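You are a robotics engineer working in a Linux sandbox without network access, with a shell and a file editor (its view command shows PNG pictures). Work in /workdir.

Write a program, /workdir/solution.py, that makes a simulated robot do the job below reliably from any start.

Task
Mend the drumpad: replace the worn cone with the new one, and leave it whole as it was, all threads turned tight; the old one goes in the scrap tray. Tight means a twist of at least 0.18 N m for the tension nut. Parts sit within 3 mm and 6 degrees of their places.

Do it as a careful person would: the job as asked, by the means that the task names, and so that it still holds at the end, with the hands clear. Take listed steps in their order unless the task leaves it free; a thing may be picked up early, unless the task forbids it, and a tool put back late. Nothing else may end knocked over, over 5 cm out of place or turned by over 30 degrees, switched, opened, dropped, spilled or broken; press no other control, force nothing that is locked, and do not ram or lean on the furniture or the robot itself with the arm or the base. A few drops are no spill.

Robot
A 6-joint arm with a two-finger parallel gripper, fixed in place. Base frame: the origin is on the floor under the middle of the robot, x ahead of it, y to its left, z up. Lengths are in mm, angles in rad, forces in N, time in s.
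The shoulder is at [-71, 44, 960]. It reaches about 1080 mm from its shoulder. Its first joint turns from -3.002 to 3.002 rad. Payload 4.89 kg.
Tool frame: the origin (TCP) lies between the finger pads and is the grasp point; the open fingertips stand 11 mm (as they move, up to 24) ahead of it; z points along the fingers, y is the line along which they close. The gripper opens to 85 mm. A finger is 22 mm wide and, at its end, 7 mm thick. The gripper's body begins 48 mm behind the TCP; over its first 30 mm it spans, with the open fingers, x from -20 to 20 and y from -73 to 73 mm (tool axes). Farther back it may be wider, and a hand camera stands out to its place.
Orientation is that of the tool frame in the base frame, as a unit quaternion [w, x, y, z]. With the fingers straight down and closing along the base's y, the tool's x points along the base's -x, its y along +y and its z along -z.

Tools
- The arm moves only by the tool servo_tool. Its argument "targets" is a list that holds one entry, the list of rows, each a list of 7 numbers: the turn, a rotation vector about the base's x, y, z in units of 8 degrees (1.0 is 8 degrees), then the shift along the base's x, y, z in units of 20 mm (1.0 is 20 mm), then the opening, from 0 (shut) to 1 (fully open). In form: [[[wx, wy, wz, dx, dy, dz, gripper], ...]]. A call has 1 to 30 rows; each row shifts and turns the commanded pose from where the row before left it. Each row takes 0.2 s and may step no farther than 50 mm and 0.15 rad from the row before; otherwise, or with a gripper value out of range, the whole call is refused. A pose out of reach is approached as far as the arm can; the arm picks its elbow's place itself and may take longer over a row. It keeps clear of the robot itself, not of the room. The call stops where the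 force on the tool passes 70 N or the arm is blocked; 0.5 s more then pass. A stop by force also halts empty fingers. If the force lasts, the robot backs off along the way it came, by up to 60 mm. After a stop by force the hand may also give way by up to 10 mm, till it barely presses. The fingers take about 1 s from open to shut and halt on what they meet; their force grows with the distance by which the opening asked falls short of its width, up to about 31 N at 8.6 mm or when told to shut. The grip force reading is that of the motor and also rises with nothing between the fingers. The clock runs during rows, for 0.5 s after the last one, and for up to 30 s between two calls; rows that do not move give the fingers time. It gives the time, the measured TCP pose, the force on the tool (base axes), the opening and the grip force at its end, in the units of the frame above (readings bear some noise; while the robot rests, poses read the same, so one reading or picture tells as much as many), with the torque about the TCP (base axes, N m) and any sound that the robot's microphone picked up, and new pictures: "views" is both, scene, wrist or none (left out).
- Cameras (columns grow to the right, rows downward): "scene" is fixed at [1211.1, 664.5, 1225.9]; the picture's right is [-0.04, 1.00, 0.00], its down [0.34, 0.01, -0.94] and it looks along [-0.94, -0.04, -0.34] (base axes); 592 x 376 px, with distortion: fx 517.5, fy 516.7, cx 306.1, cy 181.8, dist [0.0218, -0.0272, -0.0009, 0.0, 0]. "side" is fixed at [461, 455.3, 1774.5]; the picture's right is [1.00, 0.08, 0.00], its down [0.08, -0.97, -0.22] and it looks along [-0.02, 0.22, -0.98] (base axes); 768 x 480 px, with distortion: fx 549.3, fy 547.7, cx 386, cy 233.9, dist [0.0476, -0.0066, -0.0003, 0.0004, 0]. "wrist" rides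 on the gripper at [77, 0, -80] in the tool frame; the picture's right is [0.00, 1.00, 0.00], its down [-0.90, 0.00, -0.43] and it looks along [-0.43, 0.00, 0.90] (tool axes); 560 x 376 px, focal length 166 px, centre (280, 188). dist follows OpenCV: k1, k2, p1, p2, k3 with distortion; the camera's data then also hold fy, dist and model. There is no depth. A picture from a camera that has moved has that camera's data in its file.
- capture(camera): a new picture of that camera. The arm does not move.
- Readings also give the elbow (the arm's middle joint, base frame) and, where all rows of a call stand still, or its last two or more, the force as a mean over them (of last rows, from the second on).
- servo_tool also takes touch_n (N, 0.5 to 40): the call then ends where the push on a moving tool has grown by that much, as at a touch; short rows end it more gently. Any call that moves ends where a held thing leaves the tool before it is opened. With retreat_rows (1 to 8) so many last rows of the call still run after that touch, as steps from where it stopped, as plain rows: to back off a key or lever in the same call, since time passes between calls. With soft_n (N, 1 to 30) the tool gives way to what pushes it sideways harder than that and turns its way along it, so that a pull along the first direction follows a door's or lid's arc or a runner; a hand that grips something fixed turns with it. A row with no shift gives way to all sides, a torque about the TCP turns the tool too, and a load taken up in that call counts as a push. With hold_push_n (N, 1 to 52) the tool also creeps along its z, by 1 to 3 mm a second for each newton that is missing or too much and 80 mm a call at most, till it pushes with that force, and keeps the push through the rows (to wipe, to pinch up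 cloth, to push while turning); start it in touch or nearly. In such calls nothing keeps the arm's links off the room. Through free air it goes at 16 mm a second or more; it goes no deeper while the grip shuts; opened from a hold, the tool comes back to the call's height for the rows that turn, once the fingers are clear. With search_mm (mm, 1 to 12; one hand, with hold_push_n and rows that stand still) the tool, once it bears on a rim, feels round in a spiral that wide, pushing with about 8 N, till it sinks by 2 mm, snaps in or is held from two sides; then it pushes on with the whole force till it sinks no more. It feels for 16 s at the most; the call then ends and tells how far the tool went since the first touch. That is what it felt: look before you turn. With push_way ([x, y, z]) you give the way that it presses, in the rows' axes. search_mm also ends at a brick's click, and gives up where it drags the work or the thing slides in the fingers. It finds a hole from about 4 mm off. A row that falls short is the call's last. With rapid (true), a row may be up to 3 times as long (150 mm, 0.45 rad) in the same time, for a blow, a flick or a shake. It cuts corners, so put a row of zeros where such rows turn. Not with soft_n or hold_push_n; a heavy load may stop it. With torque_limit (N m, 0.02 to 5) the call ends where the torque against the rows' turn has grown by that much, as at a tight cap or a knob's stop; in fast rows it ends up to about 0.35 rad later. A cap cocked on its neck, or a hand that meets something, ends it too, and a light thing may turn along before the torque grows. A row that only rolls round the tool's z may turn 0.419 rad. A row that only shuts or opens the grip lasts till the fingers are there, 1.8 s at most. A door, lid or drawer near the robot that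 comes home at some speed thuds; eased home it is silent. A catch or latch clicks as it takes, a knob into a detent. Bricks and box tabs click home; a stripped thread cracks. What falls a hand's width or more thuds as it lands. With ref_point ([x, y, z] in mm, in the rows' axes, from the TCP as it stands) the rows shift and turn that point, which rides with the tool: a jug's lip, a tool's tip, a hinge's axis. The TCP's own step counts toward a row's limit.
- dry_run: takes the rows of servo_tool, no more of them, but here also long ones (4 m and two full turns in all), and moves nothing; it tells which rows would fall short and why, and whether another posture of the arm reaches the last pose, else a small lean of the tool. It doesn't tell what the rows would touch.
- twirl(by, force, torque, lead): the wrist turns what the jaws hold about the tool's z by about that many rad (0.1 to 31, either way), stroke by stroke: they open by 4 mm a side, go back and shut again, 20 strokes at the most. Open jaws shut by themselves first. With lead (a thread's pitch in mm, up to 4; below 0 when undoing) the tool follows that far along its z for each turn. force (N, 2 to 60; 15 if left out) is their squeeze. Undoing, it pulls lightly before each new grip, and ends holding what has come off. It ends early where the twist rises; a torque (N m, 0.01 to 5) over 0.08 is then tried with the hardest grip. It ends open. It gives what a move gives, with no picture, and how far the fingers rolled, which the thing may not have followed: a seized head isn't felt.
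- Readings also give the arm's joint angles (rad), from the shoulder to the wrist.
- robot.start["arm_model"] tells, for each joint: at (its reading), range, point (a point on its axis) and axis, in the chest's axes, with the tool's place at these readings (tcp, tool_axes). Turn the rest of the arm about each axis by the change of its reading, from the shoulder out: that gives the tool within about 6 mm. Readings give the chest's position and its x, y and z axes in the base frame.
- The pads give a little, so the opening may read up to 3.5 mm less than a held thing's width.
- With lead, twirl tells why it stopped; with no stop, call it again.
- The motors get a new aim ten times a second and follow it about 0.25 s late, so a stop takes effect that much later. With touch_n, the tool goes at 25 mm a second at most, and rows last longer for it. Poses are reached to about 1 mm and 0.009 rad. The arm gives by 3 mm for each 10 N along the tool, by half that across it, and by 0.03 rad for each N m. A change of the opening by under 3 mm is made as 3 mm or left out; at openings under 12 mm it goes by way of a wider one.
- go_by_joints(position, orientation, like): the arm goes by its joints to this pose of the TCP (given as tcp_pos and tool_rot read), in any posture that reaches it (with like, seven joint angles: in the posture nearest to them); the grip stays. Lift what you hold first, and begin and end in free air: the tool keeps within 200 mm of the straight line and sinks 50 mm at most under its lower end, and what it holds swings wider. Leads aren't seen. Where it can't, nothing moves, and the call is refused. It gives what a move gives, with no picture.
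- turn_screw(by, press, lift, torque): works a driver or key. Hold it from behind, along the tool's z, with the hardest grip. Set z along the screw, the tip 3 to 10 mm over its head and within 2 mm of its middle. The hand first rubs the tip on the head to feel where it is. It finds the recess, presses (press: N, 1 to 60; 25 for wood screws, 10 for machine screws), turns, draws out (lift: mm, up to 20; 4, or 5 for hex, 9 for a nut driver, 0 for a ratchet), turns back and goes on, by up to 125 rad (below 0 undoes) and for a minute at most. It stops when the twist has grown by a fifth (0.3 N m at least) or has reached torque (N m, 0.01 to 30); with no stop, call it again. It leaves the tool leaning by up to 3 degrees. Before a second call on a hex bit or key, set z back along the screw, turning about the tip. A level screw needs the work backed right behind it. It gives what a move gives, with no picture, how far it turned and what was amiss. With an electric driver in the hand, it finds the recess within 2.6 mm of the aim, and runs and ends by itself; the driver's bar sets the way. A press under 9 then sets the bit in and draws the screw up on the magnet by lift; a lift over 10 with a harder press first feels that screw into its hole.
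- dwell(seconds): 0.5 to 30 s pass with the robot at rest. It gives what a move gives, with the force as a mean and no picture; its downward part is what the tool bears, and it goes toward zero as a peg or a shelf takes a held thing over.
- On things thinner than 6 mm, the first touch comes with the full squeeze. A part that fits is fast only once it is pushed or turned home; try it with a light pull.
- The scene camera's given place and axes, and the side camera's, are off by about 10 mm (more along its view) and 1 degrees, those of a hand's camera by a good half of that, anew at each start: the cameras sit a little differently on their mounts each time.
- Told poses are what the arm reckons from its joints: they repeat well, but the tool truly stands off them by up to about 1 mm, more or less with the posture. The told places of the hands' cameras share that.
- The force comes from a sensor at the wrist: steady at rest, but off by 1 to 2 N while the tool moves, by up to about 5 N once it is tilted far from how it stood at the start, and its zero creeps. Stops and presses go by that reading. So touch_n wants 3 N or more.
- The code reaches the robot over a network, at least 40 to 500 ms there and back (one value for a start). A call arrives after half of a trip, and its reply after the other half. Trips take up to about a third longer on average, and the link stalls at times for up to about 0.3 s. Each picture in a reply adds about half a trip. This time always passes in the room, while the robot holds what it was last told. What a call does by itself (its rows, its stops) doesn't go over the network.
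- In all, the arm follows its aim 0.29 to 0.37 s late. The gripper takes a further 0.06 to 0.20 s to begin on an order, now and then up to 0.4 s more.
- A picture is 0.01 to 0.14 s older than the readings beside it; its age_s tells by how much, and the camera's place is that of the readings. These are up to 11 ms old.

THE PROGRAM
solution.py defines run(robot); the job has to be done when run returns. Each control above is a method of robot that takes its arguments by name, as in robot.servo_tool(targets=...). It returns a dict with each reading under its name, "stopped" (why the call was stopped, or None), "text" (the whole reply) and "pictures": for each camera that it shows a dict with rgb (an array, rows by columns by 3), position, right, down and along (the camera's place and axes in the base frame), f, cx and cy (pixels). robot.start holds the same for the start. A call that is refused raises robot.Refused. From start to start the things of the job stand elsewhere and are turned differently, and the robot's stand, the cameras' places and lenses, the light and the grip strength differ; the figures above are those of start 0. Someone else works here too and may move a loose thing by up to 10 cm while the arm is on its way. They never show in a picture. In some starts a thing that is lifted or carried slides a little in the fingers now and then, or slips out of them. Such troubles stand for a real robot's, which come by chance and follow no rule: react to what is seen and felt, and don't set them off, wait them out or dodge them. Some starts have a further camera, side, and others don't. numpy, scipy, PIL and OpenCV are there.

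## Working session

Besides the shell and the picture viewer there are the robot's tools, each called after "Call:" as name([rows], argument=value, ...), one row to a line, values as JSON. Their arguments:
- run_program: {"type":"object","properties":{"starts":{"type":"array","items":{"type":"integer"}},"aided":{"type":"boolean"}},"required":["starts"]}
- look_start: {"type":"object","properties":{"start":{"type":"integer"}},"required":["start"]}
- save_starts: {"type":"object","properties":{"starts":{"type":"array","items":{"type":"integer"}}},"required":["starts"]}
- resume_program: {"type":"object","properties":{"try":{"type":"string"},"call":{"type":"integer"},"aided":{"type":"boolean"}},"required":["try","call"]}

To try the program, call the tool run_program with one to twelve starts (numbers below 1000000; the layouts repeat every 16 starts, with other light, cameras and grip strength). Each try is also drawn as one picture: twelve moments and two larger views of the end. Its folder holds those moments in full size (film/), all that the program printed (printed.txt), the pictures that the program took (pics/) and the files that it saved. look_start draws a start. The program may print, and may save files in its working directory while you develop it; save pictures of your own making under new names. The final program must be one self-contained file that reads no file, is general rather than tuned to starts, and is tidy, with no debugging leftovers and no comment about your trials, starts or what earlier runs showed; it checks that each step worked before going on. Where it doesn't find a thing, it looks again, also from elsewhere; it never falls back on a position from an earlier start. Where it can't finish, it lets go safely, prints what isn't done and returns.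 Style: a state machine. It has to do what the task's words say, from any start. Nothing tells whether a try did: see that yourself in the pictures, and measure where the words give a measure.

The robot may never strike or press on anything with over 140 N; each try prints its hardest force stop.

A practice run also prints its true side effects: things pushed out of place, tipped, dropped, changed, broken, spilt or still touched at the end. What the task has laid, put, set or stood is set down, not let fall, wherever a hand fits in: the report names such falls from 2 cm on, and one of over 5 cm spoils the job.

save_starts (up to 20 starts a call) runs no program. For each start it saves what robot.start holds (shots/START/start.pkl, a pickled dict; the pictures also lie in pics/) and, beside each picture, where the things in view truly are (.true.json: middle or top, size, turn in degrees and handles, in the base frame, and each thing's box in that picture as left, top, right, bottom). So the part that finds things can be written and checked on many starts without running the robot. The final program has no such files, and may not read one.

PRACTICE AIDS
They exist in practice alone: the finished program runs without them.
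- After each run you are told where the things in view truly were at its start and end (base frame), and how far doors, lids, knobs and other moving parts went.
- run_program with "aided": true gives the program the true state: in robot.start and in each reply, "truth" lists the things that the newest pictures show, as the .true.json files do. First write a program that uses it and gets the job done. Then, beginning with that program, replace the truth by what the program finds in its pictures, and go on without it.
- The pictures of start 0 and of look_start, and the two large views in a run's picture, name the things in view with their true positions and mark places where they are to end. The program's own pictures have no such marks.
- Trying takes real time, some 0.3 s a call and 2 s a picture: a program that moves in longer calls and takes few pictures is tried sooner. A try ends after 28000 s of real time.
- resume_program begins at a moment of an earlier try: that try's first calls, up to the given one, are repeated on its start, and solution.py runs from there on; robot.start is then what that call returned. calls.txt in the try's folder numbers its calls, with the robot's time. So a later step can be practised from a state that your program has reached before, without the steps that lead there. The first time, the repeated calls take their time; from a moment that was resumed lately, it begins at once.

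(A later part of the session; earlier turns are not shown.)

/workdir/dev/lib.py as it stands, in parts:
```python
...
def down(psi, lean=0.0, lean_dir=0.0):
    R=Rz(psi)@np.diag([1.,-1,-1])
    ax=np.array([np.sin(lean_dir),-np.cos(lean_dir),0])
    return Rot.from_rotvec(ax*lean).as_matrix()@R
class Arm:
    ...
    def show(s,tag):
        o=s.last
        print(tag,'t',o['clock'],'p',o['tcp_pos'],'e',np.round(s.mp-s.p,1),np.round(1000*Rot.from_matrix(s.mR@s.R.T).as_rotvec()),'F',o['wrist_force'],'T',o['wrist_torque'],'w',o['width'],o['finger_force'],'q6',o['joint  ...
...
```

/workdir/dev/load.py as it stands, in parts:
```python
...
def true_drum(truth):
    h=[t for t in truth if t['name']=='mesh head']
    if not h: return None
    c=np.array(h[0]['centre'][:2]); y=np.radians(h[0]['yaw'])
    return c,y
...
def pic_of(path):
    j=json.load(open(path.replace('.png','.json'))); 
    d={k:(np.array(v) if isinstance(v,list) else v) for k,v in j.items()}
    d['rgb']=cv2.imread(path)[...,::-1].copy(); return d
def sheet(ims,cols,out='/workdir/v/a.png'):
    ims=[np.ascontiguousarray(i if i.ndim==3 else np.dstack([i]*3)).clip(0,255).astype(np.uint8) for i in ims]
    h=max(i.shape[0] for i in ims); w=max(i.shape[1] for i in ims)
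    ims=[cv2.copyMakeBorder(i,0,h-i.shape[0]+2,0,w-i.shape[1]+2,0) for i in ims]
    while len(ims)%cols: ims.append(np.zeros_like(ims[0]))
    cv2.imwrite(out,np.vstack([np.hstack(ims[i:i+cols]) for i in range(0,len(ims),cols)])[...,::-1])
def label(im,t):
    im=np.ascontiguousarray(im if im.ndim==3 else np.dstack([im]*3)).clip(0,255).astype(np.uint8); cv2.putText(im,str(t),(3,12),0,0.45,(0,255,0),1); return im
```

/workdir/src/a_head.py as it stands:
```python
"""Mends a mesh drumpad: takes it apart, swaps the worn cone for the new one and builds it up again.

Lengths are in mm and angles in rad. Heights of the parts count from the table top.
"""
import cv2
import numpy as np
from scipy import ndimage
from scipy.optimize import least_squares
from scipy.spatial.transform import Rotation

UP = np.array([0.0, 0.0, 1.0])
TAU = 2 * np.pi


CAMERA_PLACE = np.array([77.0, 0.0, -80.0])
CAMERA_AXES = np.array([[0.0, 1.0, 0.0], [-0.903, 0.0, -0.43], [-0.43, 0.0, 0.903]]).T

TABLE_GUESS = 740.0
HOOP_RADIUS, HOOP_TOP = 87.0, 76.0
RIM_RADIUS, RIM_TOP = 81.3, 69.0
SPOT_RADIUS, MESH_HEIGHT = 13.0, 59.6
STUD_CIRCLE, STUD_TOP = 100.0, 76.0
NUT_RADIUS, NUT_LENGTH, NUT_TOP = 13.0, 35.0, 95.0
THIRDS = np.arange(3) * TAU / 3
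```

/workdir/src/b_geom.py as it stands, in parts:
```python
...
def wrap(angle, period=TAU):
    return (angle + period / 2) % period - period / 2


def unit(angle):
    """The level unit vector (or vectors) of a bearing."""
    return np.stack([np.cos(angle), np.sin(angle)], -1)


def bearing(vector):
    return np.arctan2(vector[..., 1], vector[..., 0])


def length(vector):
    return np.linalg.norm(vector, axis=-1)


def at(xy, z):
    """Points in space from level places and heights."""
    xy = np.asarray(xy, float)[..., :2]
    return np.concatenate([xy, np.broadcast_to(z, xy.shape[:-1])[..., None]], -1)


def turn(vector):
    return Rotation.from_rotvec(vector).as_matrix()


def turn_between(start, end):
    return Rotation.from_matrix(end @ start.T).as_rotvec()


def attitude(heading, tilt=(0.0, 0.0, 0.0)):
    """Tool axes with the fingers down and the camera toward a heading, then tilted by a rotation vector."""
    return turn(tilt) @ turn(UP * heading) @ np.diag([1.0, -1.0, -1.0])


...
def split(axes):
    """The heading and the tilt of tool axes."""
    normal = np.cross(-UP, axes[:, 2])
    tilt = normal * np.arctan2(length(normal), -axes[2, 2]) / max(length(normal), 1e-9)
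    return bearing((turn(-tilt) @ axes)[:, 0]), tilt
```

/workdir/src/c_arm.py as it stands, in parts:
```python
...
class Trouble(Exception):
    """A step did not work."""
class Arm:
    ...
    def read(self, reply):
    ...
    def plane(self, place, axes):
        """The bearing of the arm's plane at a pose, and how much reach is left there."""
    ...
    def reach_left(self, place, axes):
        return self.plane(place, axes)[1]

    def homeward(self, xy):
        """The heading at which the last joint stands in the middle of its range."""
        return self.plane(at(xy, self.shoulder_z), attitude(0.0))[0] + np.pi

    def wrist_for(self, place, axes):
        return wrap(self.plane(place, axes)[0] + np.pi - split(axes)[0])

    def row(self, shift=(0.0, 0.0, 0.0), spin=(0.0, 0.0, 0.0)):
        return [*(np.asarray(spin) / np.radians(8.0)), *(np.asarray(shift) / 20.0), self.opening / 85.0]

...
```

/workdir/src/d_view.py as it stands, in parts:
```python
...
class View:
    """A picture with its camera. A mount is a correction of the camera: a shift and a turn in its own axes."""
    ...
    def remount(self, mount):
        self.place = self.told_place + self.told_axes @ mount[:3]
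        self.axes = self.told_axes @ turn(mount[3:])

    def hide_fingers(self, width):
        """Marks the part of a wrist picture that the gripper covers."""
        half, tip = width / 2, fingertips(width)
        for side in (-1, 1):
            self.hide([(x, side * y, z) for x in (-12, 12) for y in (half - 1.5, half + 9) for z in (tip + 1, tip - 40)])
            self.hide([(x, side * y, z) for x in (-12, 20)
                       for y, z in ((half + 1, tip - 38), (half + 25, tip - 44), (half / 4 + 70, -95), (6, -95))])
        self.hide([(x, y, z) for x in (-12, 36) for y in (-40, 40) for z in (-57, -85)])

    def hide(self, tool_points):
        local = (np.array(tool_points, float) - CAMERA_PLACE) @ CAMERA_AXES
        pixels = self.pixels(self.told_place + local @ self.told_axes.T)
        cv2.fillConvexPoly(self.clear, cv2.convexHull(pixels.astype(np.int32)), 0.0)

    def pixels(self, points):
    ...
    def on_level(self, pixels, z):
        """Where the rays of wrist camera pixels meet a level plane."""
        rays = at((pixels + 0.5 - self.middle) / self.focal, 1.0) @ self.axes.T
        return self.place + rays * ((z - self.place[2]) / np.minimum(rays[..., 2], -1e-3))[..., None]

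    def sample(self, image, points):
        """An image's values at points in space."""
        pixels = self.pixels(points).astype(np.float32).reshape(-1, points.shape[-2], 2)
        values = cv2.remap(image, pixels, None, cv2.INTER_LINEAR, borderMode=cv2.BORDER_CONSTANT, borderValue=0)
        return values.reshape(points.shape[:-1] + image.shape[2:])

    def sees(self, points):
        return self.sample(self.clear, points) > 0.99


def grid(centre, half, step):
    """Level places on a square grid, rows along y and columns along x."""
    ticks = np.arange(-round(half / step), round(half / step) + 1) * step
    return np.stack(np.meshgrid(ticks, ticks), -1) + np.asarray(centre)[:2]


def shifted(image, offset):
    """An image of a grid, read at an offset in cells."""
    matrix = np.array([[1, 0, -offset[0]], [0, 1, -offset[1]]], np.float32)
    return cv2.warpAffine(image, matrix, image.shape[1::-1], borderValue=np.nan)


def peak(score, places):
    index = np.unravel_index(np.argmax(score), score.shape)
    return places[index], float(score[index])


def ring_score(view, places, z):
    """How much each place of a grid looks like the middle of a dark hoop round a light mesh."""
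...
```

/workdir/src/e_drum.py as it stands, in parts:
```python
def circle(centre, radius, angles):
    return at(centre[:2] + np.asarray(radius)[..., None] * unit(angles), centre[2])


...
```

View /workdir/v/a.png

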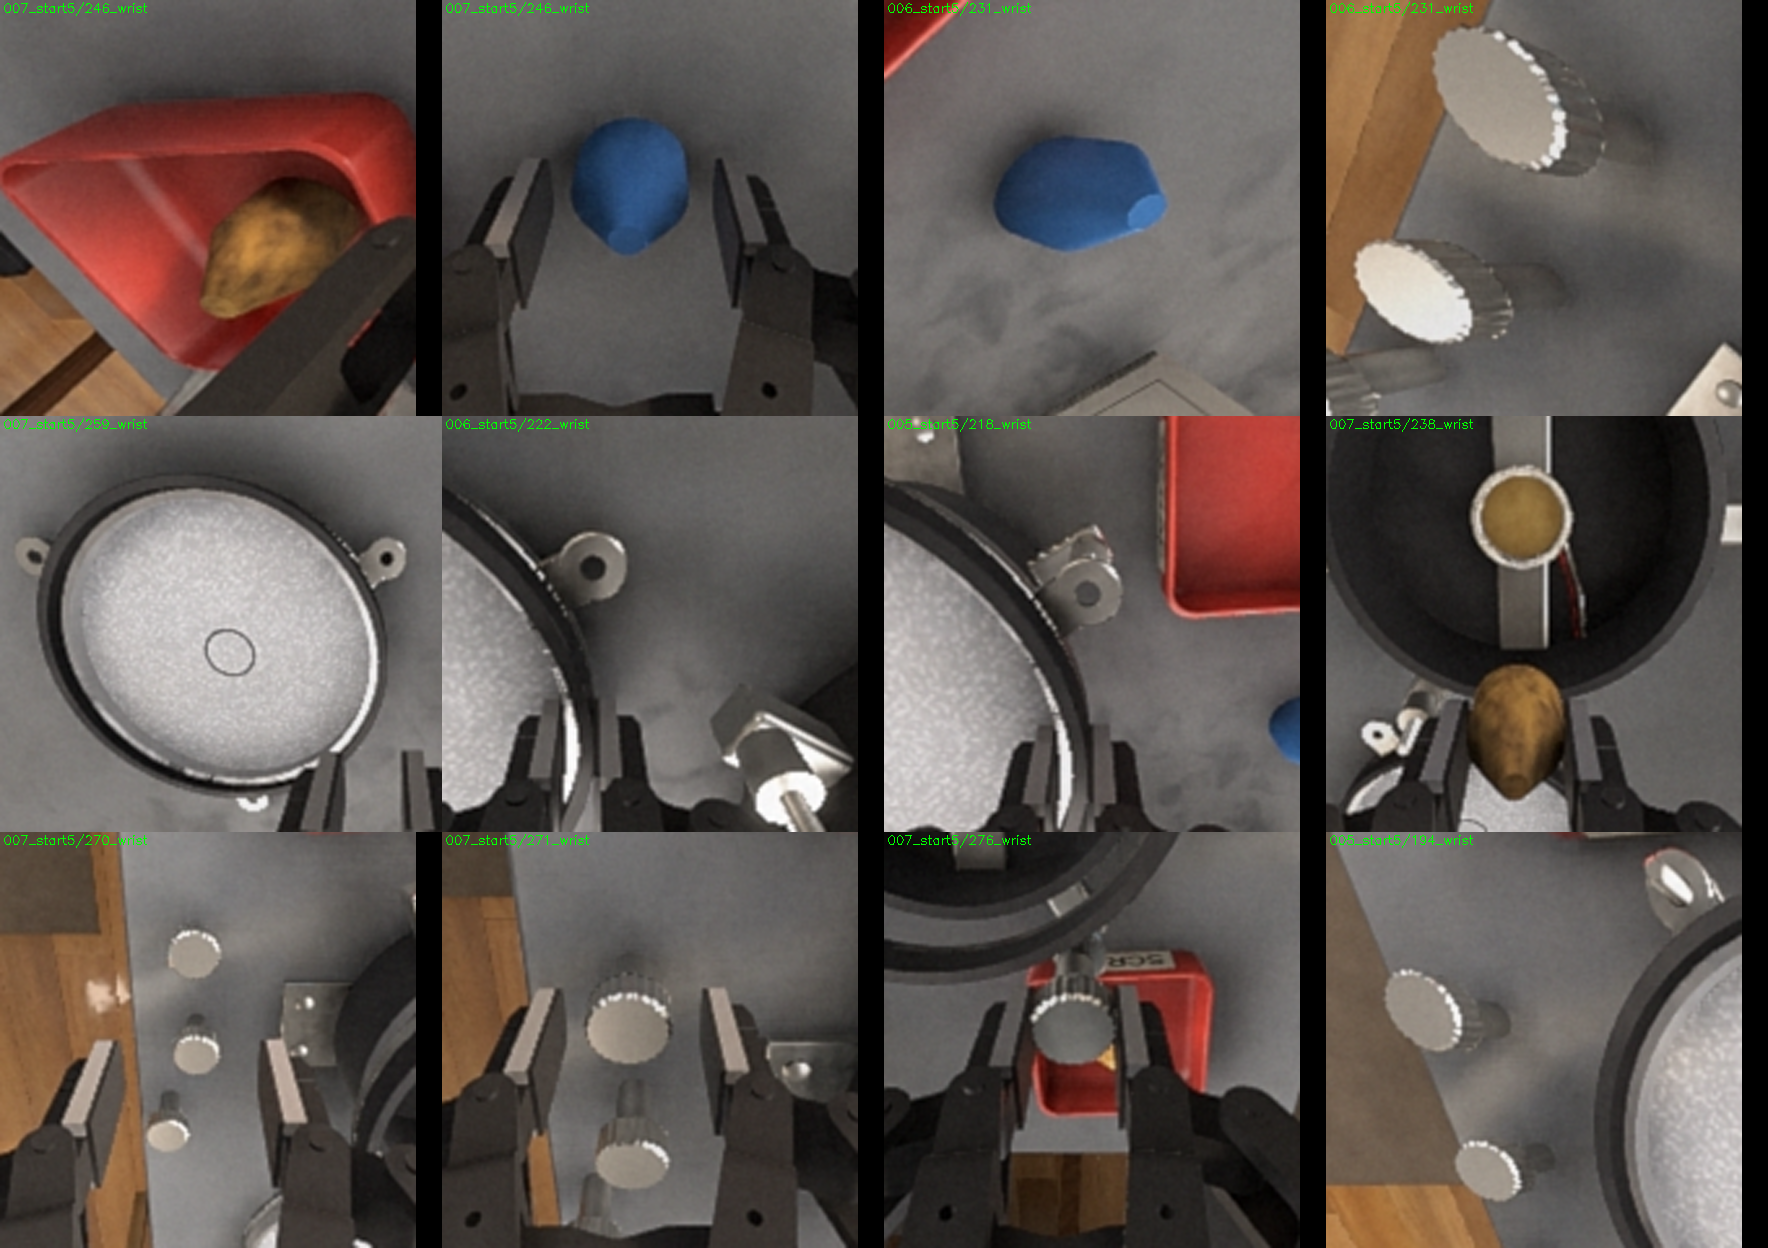

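```bash
cd /workdir; cat >> src/a_head.py <<'E'
SHELL_RADIUS, SHELL_TOP, SEAT_HEIGHT = 76.0, 59.0, 21.0
CONE_PROFILE = ((17.5, 0.0), (17.5, 17.0), (5.0, 36.0))
TRAY_HALF, TRAY_TOP, TRAY_FLOOR = 50.0, 30.0, 4.0
LEAFLET_LEAN, LEAFLET_TOP = 0.505, 270.0
E
cat > src/f_things.py <<'E'


def find_leaflet(views, centre, table, bearings):
    """The stud behind which the leaflet leans, the distance of its foot and its slant, by where the views agree."""
    across, heights = np.meshgrid(np.arange(-160, 161, 4.0), np.arange(24, 170, 4.0))

    def agreement(plane):
        back, foot, slant = plane
        depth = foot + slant * across + LEAFLET_LEAN * heights
        points = at(centre + across[..., None] * unit(back - np.pi / 2) + depth[..., None] * unit(back), table + heights)
        details = []
        for view in views:
            light = view.sample(view.light, points)
            detail = cv2.GaussianBlur(light, (0, 0), 1.0) - cv2.GaussianBlur(light, (0, 0), 3.0)
            details.append(np.clip(detail, -0.1, 0.1) * cv2.erode(view.sees(points).astype(np.uint8), np.ones((7, 7))))
        return np.mean(np.sum(details, 0) ** 2 - np.sum(np.square(details), 0))

    back, foot, slant = max(product(bearings, np.arange(112, 260, 7.0), (-0.06, 0.0, 0.06)), key=agreement)
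    return max(product([back], foot + np.arange(-6, 7, 2.0), slant + np.arange(-3, 4) * 0.02), key=agreement)


def find_edge(views, centre, table, way):
    """How far the table top goes on from the drum in one direction, as far as the views show."""
    along, outward = np.meshgrid(np.arange(-280, 281, 4.0), np.arange(130, 380, 2.0))
    points = at(centre + outward[..., None] * unit(way) + along[..., None] * unit(way + np.pi / 2), table)
    steps = []
    for view in views:
        colour, seen = cv2.GaussianBlur(np.log(view.sample(view.rgb, points) + 12), (1, 3), 0), view.sees(points)
        steps.append(np.where(seen[4:] & seen[:-4], length(colour[4:] - colour[:-4]), np.nan))
    strength = np.ma.median(np.ma.masked_invalid(np.hstack(steps)), axis=1).filled(0.0)
    return outward[2 + np.argmax(strength), 0] if strength.max() > max(0.1, 3 * np.median(strength)) else outward[-1, 0]


def tint(view, cast, colour):
    """How strongly each pixel has a colour, where 1 is just enough."""
    red, green, blue = np.moveaxis(np.log(view.rgb + 12) - cast, 2, 0)
    return {"blue": np.minimum((blue - red) / 0.3, (blue - green) / 0.1),
            "red": np.minimum((red - green) / 0.35, (red - 2 * green + blue) / 0.25),
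            "ochre": np.minimum((green - blue) / 0.25, (2 * green - red - blue + 0.1) / 0.1)}[colour]


def cone_points(foot, axis):
    """Points on a cone that stands with the middle of its foot at a place."""
    frame = attitude(0.0, np.cross(UP, axis) * np.arccos(np.clip(axis[2], -1, 1)) / max(length(axis[:2]), 1e-9))
    angles = np.arange(32) * TAU / 32
    return foot + np.vstack([at(radius * unit(angles), -height) for radius, height in CONE_PROFILE]) @ frame.T


def tray_points(centre, yaw, table):
    corners = centre + (TRAY_HALF - 10) * np.sqrt(2) * unit(yaw + np.pi / 4 + np.arange(4) * TAU / 4)
    return np.vstack([at(corner + radius * unit(np.arange(12) * TAU / 12), table + height)
                      for corner in corners for radius, height in ((10, TRAY_TOP), (7, 0))])


class Silhouette:
    """The patch of a colour at a place in a view, as its extent in all directions in which nothing hides it."""

    WAYS = unit(np.arange(32) * TAU / 32)

    def __init__(self, view, strength, points, hidden):
        self.view = view
        expected = np.zeros(strength.shape, np.uint8)
        cv2.fillConvexPoly(expected, cv2.convexHull(view.pixels(points).astype(np.int32)), 1)
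        _, labels = cv2.connectedComponents(((strength > 1) & (view.clear > 0)).astype(np.uint8))
        votes = np.bincount(labels[expected > 0], minlength=2)[1:]
        self.ways = self.WAYS[:0]
        self.extents = np.zeros(0)
        if votes.max() < 0.15 * max(expected.sum(), 40):
            return
        patch = labels == 1 + np.argmax(votes)
        patch &= strength > 0.42 * np.median(strength[patch])
        pixels = np.argwhere(patch)[:, ::-1]
        farthest = pixels[np.argmax(pixels @ self.WAYS.T, axis=0)]
        blind = cv2.dilate(np.pad(hidden | (view.clear == 0), 1, constant_values=True).astype(np.uint8), np.ones((7, 7)))
        free = blind[farthest[:, 1] + 1, farthest[:, 0] + 1] == 0
        self.ways, self.extents = self.WAYS[free], np.sum(farthest * self.WAYS, 1)[free] + 0.2

    def misfit(self, points):
        off = (self.view.pixels(points) @ self.ways.T).max(0) - self.extents
        return off / (1 + off ** 2) ** 0.25


def fit_solid(silhouettes, shape, guesses):
    """The values with which a convex shape best fills its silhouettes, and the misfit that is left in pixels."""
    if sum(len(silhouette.ways) for silhouette in silhouettes) < 14:
        return np.array(guesses[0]), np.inf

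    def residuals(values):
        points = shape(values)
        return np.concatenate([silhouette.misfit(points) for silhouette in silhouettes])

    fit = min((least_squares(residuals, guess, x_scale="jac", max_nfev=40) for guess in guesses), key=lambda fit: fit.cost)
    return fit.x, float(np.sqrt(np.mean(fit.fun ** 2)))
E
sed -i 's/^import cv2/from itertools import product\n\nimport cv2/' src/a_head.py
cat > dev/t4.py <<'E'
exec(open('/workdir/dev/load.py').read())
fits=pickle.load(open('/workdir/dev/fits.pkl','rb'))
ims=[]
for f,(val,yaw) in fits.items():
    V=pickle.load(open(f,'rb')); c=val[6:8]; t=time.time()
    views=[View(v[1],val[:6],85) for v in V]
    back,foot,slant=find_leaflet(views,c,740.,val[9]+THIRDS)
    T={}
    for v in V:
        for x in v[4]:
            if 'centre' in x: T[x['name']]=x
    Rm=turn(UP*-yaw)[:2,:2]
    lf=T.get('leaflet'); s=''
    if lf:
        p=Rm@(np.array(lf['centre'][:2])-c); a=np.radians(lf['yaw'])-yaw; s='true mid-foot %.0f slant %.2f'%(p[1]-p[0]*np.tan(a)-foot,np.tan(a))
    t1=time.time()-t
    E_=[find_edge(views,c,740.,back+k*np.pi/2) for k in (1,2,3)]
    ring=circle(at(c,740.),np.array([140.,160,180])[:,None],np.arange(60)[None,:]*TAU/60)
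    cast=np.median(np.vstack([np.log(v.sample(v.rgb,ring)+12)[v.sees(ring)] - v.sample(v.light,ring)[v.sees(ring)][:,None] for v in views]),0)
    cone=np.array(T['new cone']['centre'][:2]); tray=np.array(T['scrap tray']['centre'][:2]); out=''
    for k in (1,6):
        v=views[k]; hid=np.zeros(v.light.shape,np.uint8)
        pts=np.vstack([circle(at(c,740+h),r,np.arange(40)*TAU/40) for r,h in ((76,0),(88,76),(88,56))]); cv2.fillConvexPoly(hid,cv2.convexHull(v.pixels(pts).astype(np.int32)),1)
        sh=lambda p:cone_points(at(p,740.),UP); g=cone+(5,-4)
        p,e=fit_solid([Silhouette(v,tint(v,cast,'blue'),sh(g),hid>0)],sh,[g]); out+=' cone %s %.2f'%(np.round(p-cone,1),e)
        sh=lambda p:tray_points(p[:2],p[2],740.); g=tray+(9,7)
        p,e=fit_solid([Silhouette(v,tint(v,cast,'red'),sh([*g,0]),hid>0)],sh,[[*g,a] for a in (0,.5,1.)]); out+=' tray %s %.0f %.2f'%(np.round(p[:2]-tray,1),np.degrees(wrap(p[2]-np.radians(T['scrap tray']['yaw']),np.pi/2)),e)
    print(f.split('/')[-2][4:].ljust(8),'back %.1f foot %.0f slant %.2f'%(np.degrees(wrap(back-yaw-np.pi/2)),foot,slant),s,np.array(E_),cast,'%.1fs %.1fs'%(t1,time.time()-t),'\n    ',out)
    v=views[1]; im=np.dstack([tint(v,cast,k)>1 for k in ('red','ochre','blue')])*255
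    ims.append(label(cv2.resize(np.where(im.any(2,keepdims=True),im,v.rgb*0.5).astype(np.uint8),None,fx=.68,fy=.68),f.split('/')[-2]))
sheet(ims,5)
E
python dev/t4.py
```

```text
start0   back -0.1 foot 170 slant 0.04 true mid-foot 97 slant 0.07 [294. 200. 378.] [ 0.01 -0.01 -0.  ] 0.7s 0.9s 
      cone [ 1.  -0.9] 0.67 tray [2.2 1.2] -0 0.76 cone [ 0.1 -0.5] 0.41 tray [2.1 0.2] -1 0.59
start1   back -0.1 foot 163 slant 0.00 true mid-foot 101 slant 0.02 [294. 200. 378.] [ 0.06 -0.   -0.06] 0.6s 0.7s 
      cone [1.  0.4] 0.23 tray [ 0.6 -2.4] 0 0.63 cone [ 5. -4.] inf tray [ 1.6 -1.6] -0 0.62
start10  back -0.4 foot 138 slant -0.06 true mid-foot 99 slant -0.02 [296. 202. 378.] [-0.02 -0.01  0.03] 0.6s 0.8s 
      cone [-1.7 -3.7] 0.66 tray [-1.   0.4] -1 1.09 cone [-0.3 -3.2] 0.95 tray [-0.4  1.2] -2 1.00
start11  back -0.1 foot 157 slant 0.02 true mid-foot 96 slant 0.02 [294. 198. 378.] [ 0.05  0.01 -0.06] 0.6s 0.8s 
      cone [-0.2  1.7] 0.33 tray [1.1 0.7] 0 0.50 cone [ 5. -4.] inf tray [1.9 1. ] 0 0.67
start13  back 0.1 foot 129 slant 0.00 true mid-foot 95 slant 0.00 [296. 200. 378.] [-0.  0.  0.] 0.7s 0.8s 
      cone [-0.8  1.1] 0.32 tray [-0.3 -0.7] -0 0.33 cone [-1.1  0.9] 0.31 tray [-1.   0.9] 0 1.18
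start2   back -0.0 foot 156 slant -0.02 true mid-foot 96 slant 0.00 [296. 200. 226.] [ 0.05 -0.01 -0.04] 0.6s 0.8s 
      cone [-0.3  3.1] 0.57 tray [ 1.7 -0.4] 0 0.49 cone [-0.3  1.7] 0.85 tray [1.4 0.8] 0 0.80
start4   back -0.1 foot 175 slant 0.00 true mid-foot 93 slant -0.02 [296. 200. 378.] [ 0.09 -0.   -0.09] 0.6s 0.8s 
      cone [-2.4  0.2] 0.50 tray [1.2 1.2] -0 0.56 cone [-2.2  1.4] 0.65 tray [0.6 0.6] -1 0.96
start6   back -0.1 foot 149 slant -0.06 true mid-foot 94 slant -0.05 [294. 200. 378.] [ 0.01 -0.01  0.01] 0.6s 0.7s 
      cone [-2.9  1.1] 0.25 tray [-2.3  0.7] -0 0.41 cone [-4.6  1.6] 0.31 tray [-1.8  1. ] -1 0.36
start7   back -0.2 foot 135 slant 0.00 true mid-foot 95 slant 0.02 [296. 200. 378.] [-0.05 -0.01  0.06] 0.6s 0.7s 
      cone [-3.3 -0.3] 0.22 tray [-2.  -1.1] 1 0.39 cone [-4.1 -0.5] 0.51 tray [-0.8 -0.2] -0 0.45
start8   back 0.1 foot 161 slant 0.00 true mid-foot 93 slant -0.02 [294. 200. 378.] [ 0.07 -0.01 -0.07] 0.6s 0.8s 
      cone [-1.7  0.3] 0.38 tray [-0.  0.] -1 0.45 cone [ 5. -4.] inf tray [ 1.5 -0. ] 0 0.56
start9   back 0.0 foot 168 slant -0.08 true mid-foot 94 slant -0.09 [296. 198. 378.] [ 0.    0.   -0.01] 0.6s 0.8s 
      cone [-1.8 -0. ] 0.31 tray [-0.4  1.1] -0 0.44 cone [-2.2 -0.6] 0.48 tray [-0.3  0.5] -1 0.54
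start15  back -0.2 foot 177 slant 0.02 true mid-foot 96 slant 0.03 [296. 200. 378.] [ 0.01 -0.01  0.01] 0.8s 0.9s 
      cone [0.1 1.5] 0.27 tray [ 0.5 -0.4] 0 0.34 cone [ 5. -4.] inf tray [ 1.1 -1. ] 1 0.60
start3   back -0.2 foot 184 slant 0.06 true mid-foot 95 slant 0.05 [294. 200. 378.] [ 0.04 -0.   -0.03] 0.6s 0.8s 
      cone [-0.5  1.9] 0.30 tray [ 1.9 -0.8] 0 0.46 cone [-1.3  2. ] 0.23 tray [ 2.  -0.2] 0 0.67
start5   back -0.0 foot 168 slant 0.04 true mid-foot 96 slant 0.07 [296. 200. 378.] [ 0.03 -0.   -0.02] 0.7s 0.9s 
      cone [-3.2  0.2] 0.22 tray [-0.5 -0.4] -0 0.30 cone [-3.6  0.6] 0.38 tray [-0.4 -0.7] 0 0.63
```

View /workdir/v/a.png

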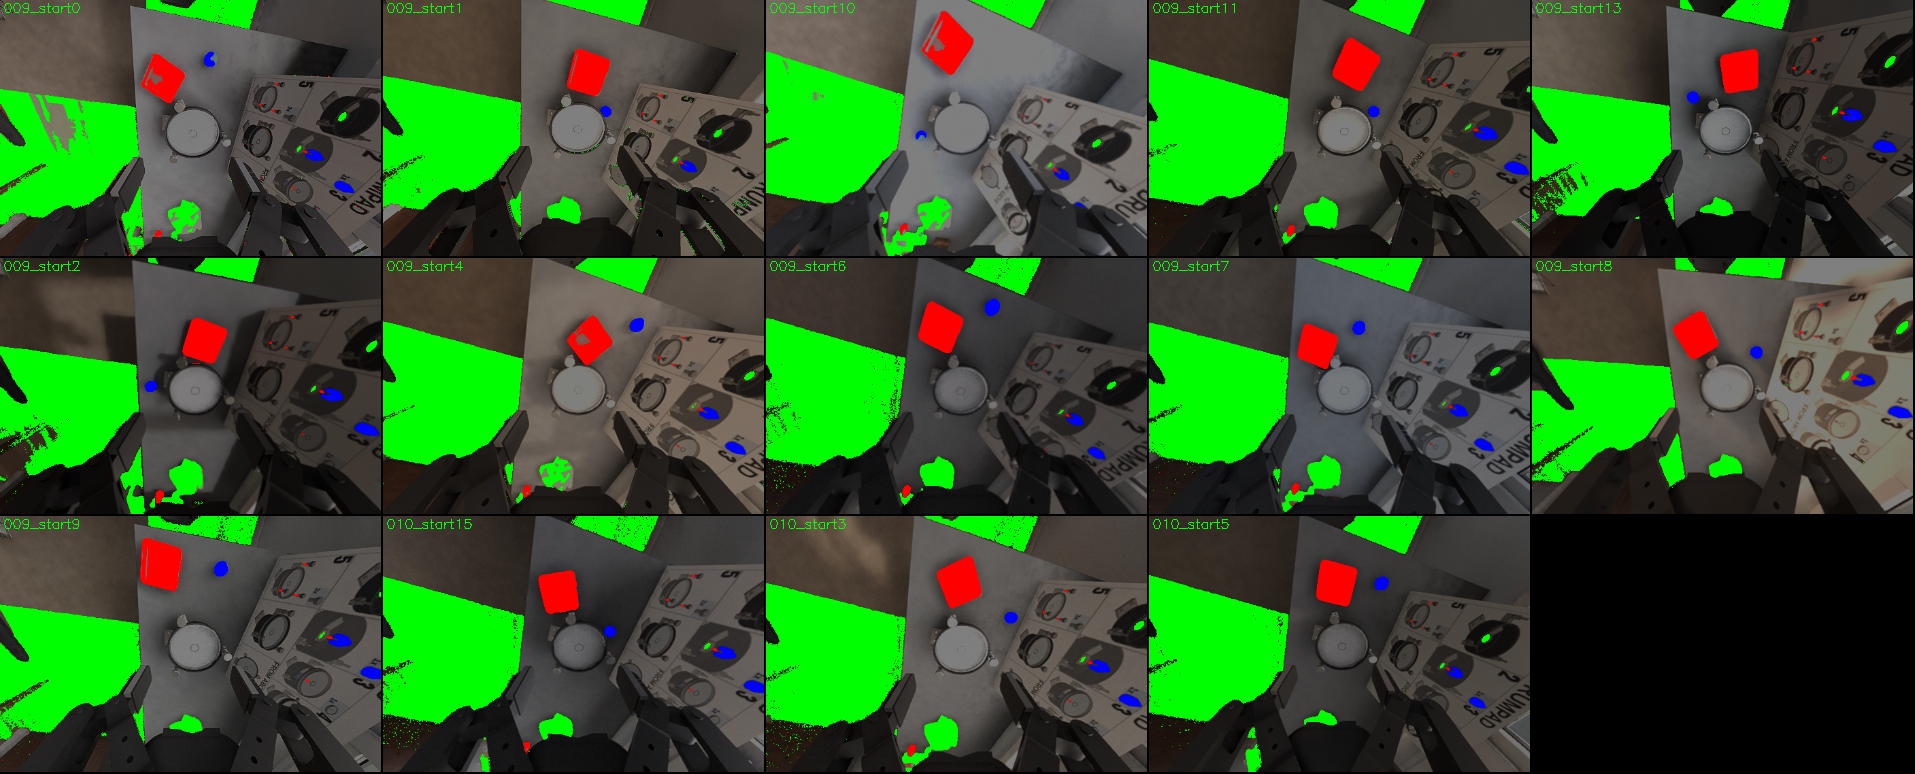

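```bash
cd /workdir; cat > src/a_head.py <<'E'
"""Mends a mesh drumpad: takes it apart, swaps the worn cone for the new one and builds it up again.

Lengths are in mm and angles in rad. Heights of the parts count from the table top, with the drum whole.
"""
from copy import copy
from itertools import product

import cv2
import numpy as np
from scipy import ndimage
from scipy.optimize import least_squares
from scipy.spatial.transform import Rotation

UP = np.array([0.0, 0.0, 1.0])
TAU = 2 * np.pi
THIRDS = np.arange(3) * TAU / 3

CAMERA_PLACE = np.array([77.0, 0.0, -80.0])
CAMERA_AXES = np.array([[0.0, 1.0, 0.0], [-0.903, 0.0, -0.43], [-0.43, 0.0, 0.903]]).T

USUAL_TABLE = 740.0
SHELL_RADIUS, SHELL_TOP, SEAT_HEIGHT = 76.0, 59.0, 21.0
HEAD_FOOT, MESH_HEIGHT, SPOT_RADIUS, RIM_RADIUS, RIM_TOP = 52.0, 59.6, 13.0, 81.3, 69.0
HOOP_FOOT, HOOP_TOP, HOOP_RADIUS, EAR_TOP, EAR_RADIUS, HOLE_RADIUS = 56.0, 76.0, 87.0, 60.0, 9.4, 3.7
STUD_CIRCLE, STUD_TOP, THREAD_LENGTH, PITCH = 100.0, 76.0, 6.0, 1.0
NUT_RADIUS, NUT_LENGTH, NUT_TOP = 12.8, 35.0, 95.0
CONE_PROFILE = ((17.5, 0.0), (17.5, 17.0), (5.0, 36.0))
TRAY_HALF, TRAY_TOP, TRAY_FLOOR = 50.0, 30.0, 4.0
LEAFLET_LEAN, LEAFLET_TOP = 0.505, 270.0

TRAVEL_HEIGHT, SURVEY_HEIGHT, SAFE_HEIGHT = 150.0, 295.0, 340.0
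NUT_GRIP, CONE_GRIP, PINCH_HEIGHT, PINCH_RADIUS = 9.0, 28.0, 87.0, 81.7
NUT_OPENING, CONE_OPENING, CONE_SQUEEZE, PINCH_OPENING = 40.0, 51.0, 28.0, 30.0
TIGHT = 0.27
E
python - <<'E'
s=open('/workdir/src/c_arm.py').read()
a=s.index('    def row(self')
s=s[:a]+'''    def heading_for(self, xy, wrist):
        return self.homeward(xy) - wrist

    def within_reach(self, place, axes, spare=6.0):
        """A place, drawn toward the base as far as the arm needs."""
        place = np.array(place, float)
        for _ in range(60):
            if self.reach_left(place, axes) >= spare:
                break
            place[:2] += 4.0 * unit(bearing(self.base - place[:2]))
        return place

    def row(self, shift=(0.0, 0.0, 0.0), spin=(0.0, 0.0, 0.0)):
        return [*(np.asarray(spin) / np.radians(8.0)), *(np.asarray(shift) / 20.0), self.opening / 85.0]

    def send(self, rows, **options):
        """Runs rows and says whether all of them ran."""
        for first in range(0, len(rows), 30):
            part = np.array(rows[first:first + 30], float)
            self.read(self.robot.servo_tool(targets=[part.tolist()], **options))
            for row in part:
                self.aim = self.aim + row[3:6] * 20.0
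                self.aim_axes = turn(row[:3] * np.radians(8.0)) @ self.aim_axes
            astray = length(self.place - self.aim) > 12 or length(turn_between(self.axes, self.aim_axes)) > 0.1
            if self.stopped or astray or "out of reach" in self.reply["text"]:
                self.aim, self.aim_axes = self.place.copy(), self.axes.copy()
                return False
        return True

    def rows_through(self, poses):
        rows, place, axes = [], self.aim, self.aim_axes
        for next_place, next_axes in poses:
            rows.append(self.row(next_place - place, turn_between(axes, next_axes)))
            place, axes = next_place, next_axes
        return rows

    def line(self, start, goal, step, pivot=(0.0, 0.0, 0.0)):
        """Poses that take a point of the tool along a straight line, turning the way that the last joint allows."""
        (heading, tilt), (goal_heading, goal_tilt) = split(start[1]), split(goal[1])
        about = wrap(self.plane(*goal)[0] - self.plane(*start)[0]) - (self.wrist_for(*goal) - self.wrist_for(*start))
        sweep = about + wrap(goal_heading - heading - about)
        first, last = start[0] + start[1] @ pivot, goal[0] + goal[1] @ pivot
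        way = length(last - first) + abs(sweep) * length(np.asarray(pivot))
        count = int(np.ceil(max(way / step, (abs(sweep) + length(goal_tilt - tilt)) / 0.14, 1) - 1e-6))
        parts = np.arange(1, count + 1) / count
        turned = [attitude(heading + sweep * part, tilt + (goal_tilt - tilt) * part) for part in parts]
        return [(first + (last - first) * part - axes @ pivot, axes) for part, axes in zip(parts, turned)]

    def trust_reading(self):
        """Pulls the aim toward the measured pose; right only while the tool touches nothing."""
        miss, twist = self.place - self.aim, turn_between(self.aim_axes, self.axes)
        self.aim = self.aim + miss * np.where(np.abs(miss) > 1.2, 0.9, 0.4)
        self.aim_axes = turn(twist * np.where(np.abs(twist) > 0.012, 0.9, 0.3)) @ self.aim_axes

    def follow(self, poses):
        """A move through free air."""
        if not self.send(self.rows_through(poses)):
            raise Trouble("a move ended early: %s" % (self.stopped or "out of reach"))
        self.trust_reading()

    def move(self, place, axes=None, step=35.0):
        goal = np.asarray(place, float), self.aim_axes if axes is None else axes
        self.follow(self.line((self.aim, self.aim_axes), goal, step))

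    def settle(self, place, axes, tolerance=0.5):
        """A move that is repeated until the measured pose agrees."""
        for _ in range(4):
            if length((self.place - place) * (1, 1, 0.4)) < tolerance and length(turn_between(self.axes, axes)) < 0.01:
                return
            self.move(place, axes)

    def swing(self, place, axes):
        """A move along an arc round the base, which keeps the arm off the robot's stand."""
        poses = self.line((self.aim, self.aim_axes), (place, axes), 30.0)
        start, goal = self.aim[:2] - self.base, place[:2] - self.base
        parts = np.arange(1, len(poses) + 1) / len(poses)
        radii = length(start) + (length(goal) - length(start)) * parts
        arc = self.base + radii[:, None] * unit(bearing(start) + wrap(bearing(goal) - bearing(start)) * parts)
        self.follow([(at(xy, pose[0][2]), pose[1]) for xy, pose in zip(arc, poses)])

    def feel(self, z, force=4.0, step=1.5):
        """A slow move straight up or down; says whether it ended at a touch."""
        count = int(np.ceil(max(abs(z - self.aim[2]) / step, 1)))
        return not self.send([self.row(UP * (z - self.aim[2]) / count)] * count, touch_n=force)

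    def roll(self, angle, rise=0.0, pace=0.41, first=(), **options):
        """Turns the hand about the upright through the TCP, clockwise from above, after some first rows."""
        pace = pace if length(split(self.aim_axes)[1]) < 0.03 else min(pace, 0.145)
        count = int(np.ceil(max(abs(angle) / pace, 1)))
        return self.send([*first] + [self.row(UP * rise / count, -UP * angle / count)] * count, **options)

    def grip_row(self, opening):
        self.opening = opening
        return self.row()

    def grip(self, opening):
        self.send([self.grip_row(opening)])

    def rest(self):
        """Stands still for a steady reading."""
        self.send([self.row()] * 2)
'''
open('/workdir/src/c_arm.py','w').write(s)

s=open('/workdir/src/d_view.py').read()
s=s.replace('''    def hide_fingers(self, width):''','''    def within(self, origin, axes):
        """The same view in the frame of a thing."""
        other = copy(self)
        other.place, other.axes = (self.place - origin) @ axes, axes.T @ self.axes
        return other

    def hide_fingers(self, width):''')
s=s.replace('''        pixels = self.pixels(self.told_place + local @ self.told_axes.T)
        cv2.fillConvexPoly(self.clear, cv2.convexHull(pixels.astype(np.int32)), 0.0)
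''','''        self.clear[self.cover(self.told_place + local @ self.told_axes.T)] = 0.0

    def cover(self, points):
        """The pixels that a convex thing covers."""
        mask = np.zeros(self.light.shape, np.uint8)
        return cv2.fillConvexPoly(mask, cv2.convexHull(np.round(self.pixels(points)).astype(np.int32)), 1) > 0
''')
open('/workdir/src/d_view.py','w').write(s)

s=open('/workdir/src/f_things.py').read()
s=s.replace('''        expected = np.zeros(strength.shape, np.uint8)
        cv2.fillConvexPoly(expected, cv2.convexHull(view.pixels(points).astype(np.int32)), 1)
''','''        expected = view.cover(points)
''').replace("labels[expected > 0]","labels[expected]").replace("(strength > 1) & (view.clear","(strength > 0.6) & (view.clear").replace("strength > 0.42 * np.median","strength > 0.35 * np.median")
open('/workdir/src/f_things.py','w').write(s)
E
cat > src/e_drum.py <<'E'


def circle(centre, radius, angles):
    return at(centre[:2] + np.asarray(radius)[..., None] * unit(angles), centre[2])


def all_round(count):
    return np.arange(count) * TAU / count


def outline(view, ring, span):
    """Pixels on a ring's outline, within a span of where it is expected, with their weights.

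    A ring is a level circle: centre, radius, kind and side. The kind is "lighter" or "darker" (on the outside),
    "either", or "line" for a thin dark stroke. The side is 1 for the part toward the camera, -1 for the rest, 0 for all.
    """
    centre, radius, kind, side = ring
    angles = all_round(144 if radius > 40 else 48)
    pixel = max((centre - view.place) @ view.axes[:, 2], 30.0) / view.focal[0]
    reach = int(3 * span / pixel) + 9
    points = circle(centre, radius + np.arange(-reach, reach + 1)[None, :] * pixel / 3, angles[:, None])
    light = ndimage.gaussian_filter1d(view.sample(view.light, points), 0.7, axis=0, mode="wrap")
    order = 2 if kind == "line" else 1
    strength = ndimage.gaussian_filter1d(light, 2.4, axis=1, order=order)[:, 8:-8] * 3 ** order
    strength = {"darker": -strength, "either": np.abs(strength)}.get(kind, strength)
    rays, best = np.arange(len(angles)), 1 + np.argmax(strength[:, 1:-1], axis=1)
    before, top, after = (strength[rays, best + k] for k in (-1, 0, 1))
    good = (top > 0.012) & (top > before) & (top > after) & view.sees(points).all(1)
    good &= side * (unit(angles) @ (view.place - centre)[:2] - radius) >= 0
    part = (before - after) / (2 * np.minimum(before + after - 2 * top, -1e-9))
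    found = points[rays, best + 8] + part[:, None] * (points[rays, best + 9] - points[rays, best + 8])
    return view.pixels(found[good]), np.sqrt(np.minimum(top[good] / 0.06, 1.0) / len(angles))


def misfit(view, ring, pixels):
    """How far outline pixels lie off a ring, in pixels, with strays toned down."""
    centre, radius = ring[:2]
    points = view.on_level(pixels, centre[2])
    off = (length(points[:, :2] - centre[:2]) - radius) * view.focal[0] / ((points - view.place) @ view.axes[:, 2])
    return off / (1 + (off / 0.5) ** 2) ** 0.25


def circle_score(view, places, z, radius, kind):
    """How clearly a circle's outline shows round each place of a grid."""
    step = places[0, 1, 0] - places[0, 0, 0]
    pixel = ((at(places.mean((0, 1)), z) - view.place) @ view.axes[:, 2]) / view.focal[0]
    light = np.where(view.sees(at(places, z)), view.sample(view.light, at(places, z)), np.nan).astype(np.float32)
    gap = max(1.2 * pixel, step)
    strengths = []
    for way in unit(all_round(24)) / step:
        inner, outer = shifted(light, way * (radius - gap)), shifted(light, way * (radius + gap))
        strengths.append(np.minimum(inner, outer) - shifted(light, way * radius) if kind == "line" else np.abs(outer - inner))
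    return np.nan_to_num(np.clip(strengths, -0.1, 0.25)).mean(0)


def find_spot(view, near, z, half):
    """The middle of a head whose mesh is at z, by the hoop and then by the small circle, and how clear the hoop is."""
    places = grid(near, half + 100, 2.0)
    rough, score = peak(ring_score(view, places, z + 13) * (length(places - near[:2]) < half), places)
    places = grid(rough, 30, 0.5)
    return peak(circle_score(view, places, z, SPOT_RADIUS, "line") * (length(places - rough) < 12), places)[0], score


class RingFit:
    """Fits values to the outlines of rings in some views. Subclasses give the rings and the views for the values."""

    def __init__(self, views, guess, spread):
        self.views, self.guess, self.spread = views, np.array(guess, float), np.array(spread, float)
        self.values, self.marks = self.guess.copy(), []

    def seen_from(self, values):
        return self.views

    def refine(self, spans, count=None):
        for span in spans:
            self.solve([(v, r, *outline(view, ring, span)) for v, view in enumerate(self.seen_from(self.values))
                        for r, ring in enumerate(self.rings(self.values)[:count])])
        return self

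    def misfits(self, values):
        views, rings = self.seen_from(values), self.rings(values)
        return [misfit(views[v], rings[r], pixels) for v, r, pixels, _ in self.marks]

    def solve(self, marks):
        def residuals(change):
            values = self.guess + change * self.spread
            return np.concatenate([off * mark[3] for off, mark in zip(self.misfits(values), marks)] + [change * 0.1])

        self.marks = marks
        self.values = self.guess + least_squares(residuals, (self.values - self.guess) / self.spread).x * self.spread

    def support(self, *rings):
        """The share of some rings' outline that shows where the fit puts it, as a mean over the views."""
        return sum(np.sum(mark[3][np.abs(off) < 0.55] ** 2)
                   for off, mark in zip(self.misfits(self.values), self.marks) if mark[1] in rings) / len(self.views)


def head_rings(origin):
    """The rings of the hoop and the head, over the point of the table under the drum's middle."""
    return [(origin + UP * MESH_HEIGHT, SPOT_RADIUS, "line", 0),
            (origin + UP * HOOP_TOP, HOOP_RADIUS, "lighter", -1), (origin + UP * RIM_TOP, RIM_RADIUS, "darker", -1)]


def best_third(score, places, centre, angles):
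    """The bearing at which three places on the circle of studs score best together."""
    cells = (centre + STUD_CIRCLE * unit(angles[:, None] + THIRDS) - places[0, 0]) / (places[0, 1, 0] - places[0, 0, 0])
    return angles[np.argmax(ndimage.map_coordinates(score, cells.T[::-1], order=1).sum(0))]


class DrumFit(RingFit):
    """The wrist camera's mount (6 values), the foot of the drum (3) and the bearing of a nut, from several sides."""

    def __init__(self, views, foot):
        super().__init__(views, [0] * 6 + [*foot, 0], [6, 6, 6, 0.012, 0.012, 0.012, 30, 30, 30, 0.1])
        spots = [head_rings(at(find_spot(view, foot, foot[2] + MESH_HEIGHT, 40)[0], foot[2]))[0] for view in views]
        self.solve([(v, 0, *outline(view, spot, 2.0)) for v, (view, spot) in enumerate(zip(views, spots))])
        self.refine((3.0, 2.0), 3)
        places = grid(self.values[6:8], 125, 0.7)
        score = sum(circle_score(view, places, self.values[8] + NUT_TOP, NUT_RADIUS, "either") for view in views)
        self.guess[9] = self.values[9] = best_third(score, places, self.values[6:8], all_round(720)[:240])
        self.refine((2.5, 1.5, 1.2))

    def seen_from(self, values):
        for view in self.views:
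            view.remount(values[:6])
        return self.views

    def rings(self, values):
        tops = circle(values[6:9] + UP * NUT_TOP, STUD_CIRCLE, values[9] + THIRDS)
        return head_rings(values[6:9]) + [(top, NUT_RADIUS, "either", 0) for top in tops]

    def set_table(self, z):
        """Takes a felt height of the table; the pictures alone can't tell it from the camera's height."""
        self.guess[8] = self.values[8] = z
        self.spread[8] = 0.003
        self.solve(self.marks)
        self.refine((1.5,))


class NutFit(RingFit):
    """The middle of an upright nut's top."""

    def __init__(self, views, top, spread=(5, 5, 0.05)):
        super().__init__(views, top, spread)
        self.refine((2.5, 1.5, 1.2))

    def rings(self, values):
        return [(values, NUT_RADIUS, "either", 0)]


class HeadFit(RingFit):
    """The pose of the hoop with the head in it: the middle of the mesh (3 values), the tilt (2) and an ear's bearing."""

    def frame(self, values=None):
        values = self.values if values is None else values
        return values[:3], turn(at(values[3:5], 0.0)) @ turn(UP * values[5])

    def seen_from(self, values):
        return [view.within(*self.frame(values)) for view in self.views]

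    def rings(self, values):
        origin = -UP * MESH_HEIGHT
        ears = circle(origin + UP * EAR_TOP, STUD_CIRCLE, THIRDS)
        return (head_rings(origin) + [(origin + UP * HOOP_TOP, RIM_RADIUS + 0.7, "darker", 1)]
                + [(ear, radius, "either", -1) for ear in ears for radius in (HOLE_RADIUS, EAR_RADIUS)])

    def find_ears(self, span):
        places = grid((0, 0), 118, 0.5)
        score = sum(circle_score(view, places, EAR_TOP - MESH_HEIGHT, radius, "either")
                    for view in self.seen_from(self.values) for radius in (HOLE_RADIUS, EAR_RADIUS))
        self.guess[5] = self.values[5] = self.values[5] + best_third(score, places, 0.0, np.arange(-span, span, 0.004))
        return self.refine((1.5, 1.2))
E
sed -i 's/angles = np.arange(32) \* TAU \/ 32/angles = all_round(32)/; s/unit(np.arange(12) \* TAU \/ 12)/unit(all_round(12))/; s/np.arange(4) \* TAU \/ 4/all_round(4)/; s/unit(np.arange(32) \* TAU \/ 32)/unit(all_round(32))/' src/f_things.py
cat > dev/t5.py <<'E'
exec(open('/workdir/dev/load.py').read())
f='/workdir/runs/010_start5/views.pkl'
V=pickle.load(open(f,'rb')); c,yaw=true_drum(V[3][4])
F=DrumFit([View(v[1],width=85) for v in V if v[0]!='standoff'],at(c+(9,-7),740.)); F.set_table(740.); print(F.values,F.support(0),F.support(1),F.support(2),F.support(3,4,5))
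m=F.values[:6]; c=F.values[6:8]
def draw(fit,k=0,box=None):
    v=fit.seen_from(fit.values)[k]; im=cv2.resize(v.rgb*1.3,None,fx=3,fy=3,interpolation=cv2.INTER_CUBIC).clip(0,255).astype(np.uint8)
    for r in fit.rings(fit.values):
        for p in v.pixels(circle(r[0],r[1],all_round(90 if r[1]>40 else 16))): cv2.circle(im,tuple(np.round((p+.5)*3-.5).astype(int)),1,(0,255,0),-1)
    for vv,r,px,w in fit.marks:
        if vv==k:
            for p in px: im[int(p[1]*3+1.5),int(p[0]*3+1.5)]=(255,0,0)
    return im[box[1]*3:box[3]*3,box[0]*3:box[2]*3]
ims=[]
for n,dz in ((215,0),(216,None),(218,None),(219,None)):
    try: pic=pic_of(f'runs/005_start5/pics/{n}_wrist.png')
    except: pic=pic_of(f'runs/006_start5/pics/{n}_wrist.png')
    v=View(pic,m,9.6); R=v.told_axes@CAMERA_AXES.T; p=v.told_place-R@CAMERA_PLACE
    H=HeadFit([v],[*c,p[2]-PINCH_HEIGHT+MESH_HEIGHT,0,0,F.values[9]],[4,4,4,.05,.05,.03]).refine((6,4,2,1.5),4).find_ears(0.1)
    print(n,p,H.values[:3]-at(c,p[2]-PINCH_HEIGHT+MESH_HEIGHT),1000*H.values[3:5],'%.2f'%np.degrees(H.values[5]-F.values[9]),np.array([H.support(k) for k in range(10)]))
    if n in (215,218): ims.append(draw(H,0,(20,90,330,310)))
sheet(ims,2)
E
python dev/t5.py
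```

```text
[  5.72  -0.21 -13.55  -0.01  -0.     0.01 292.98 717.2  740.     0.26] 0.99280477 0.6604185 0.82407403 2.4574063
215 [235.75 659.45 826.49] [0.23 0.23 1.22] [ 0.58 -9.02] 0.06 [1.   0.26 0.15 0.14 0.02 0.19 0.   0.   0.27 0.42]
216 [235.66 659.49 836.15] [ 0.14  0.12 -0.44] [-11.93   7.57] 0.20 [1.   0.21 0.22 0.17 0.01 0.15 0.   0.   0.21 0.44]
218 [235.66 659.38 866.63] [-0.03  0.01 -1.44] [-20.85  13.87] 0.27 [1.   0.24 0.2  0.19 0.03 0.08 0.   0.   0.5  0.46]
219 [235.76 659.49 866.53] [ 0.11  0.18 -1.48] [-20.38  13.72] 0.22 [1.   0.25 0.2  0.18 0.01 0.07 0.   0.   0.54 0.37]
```

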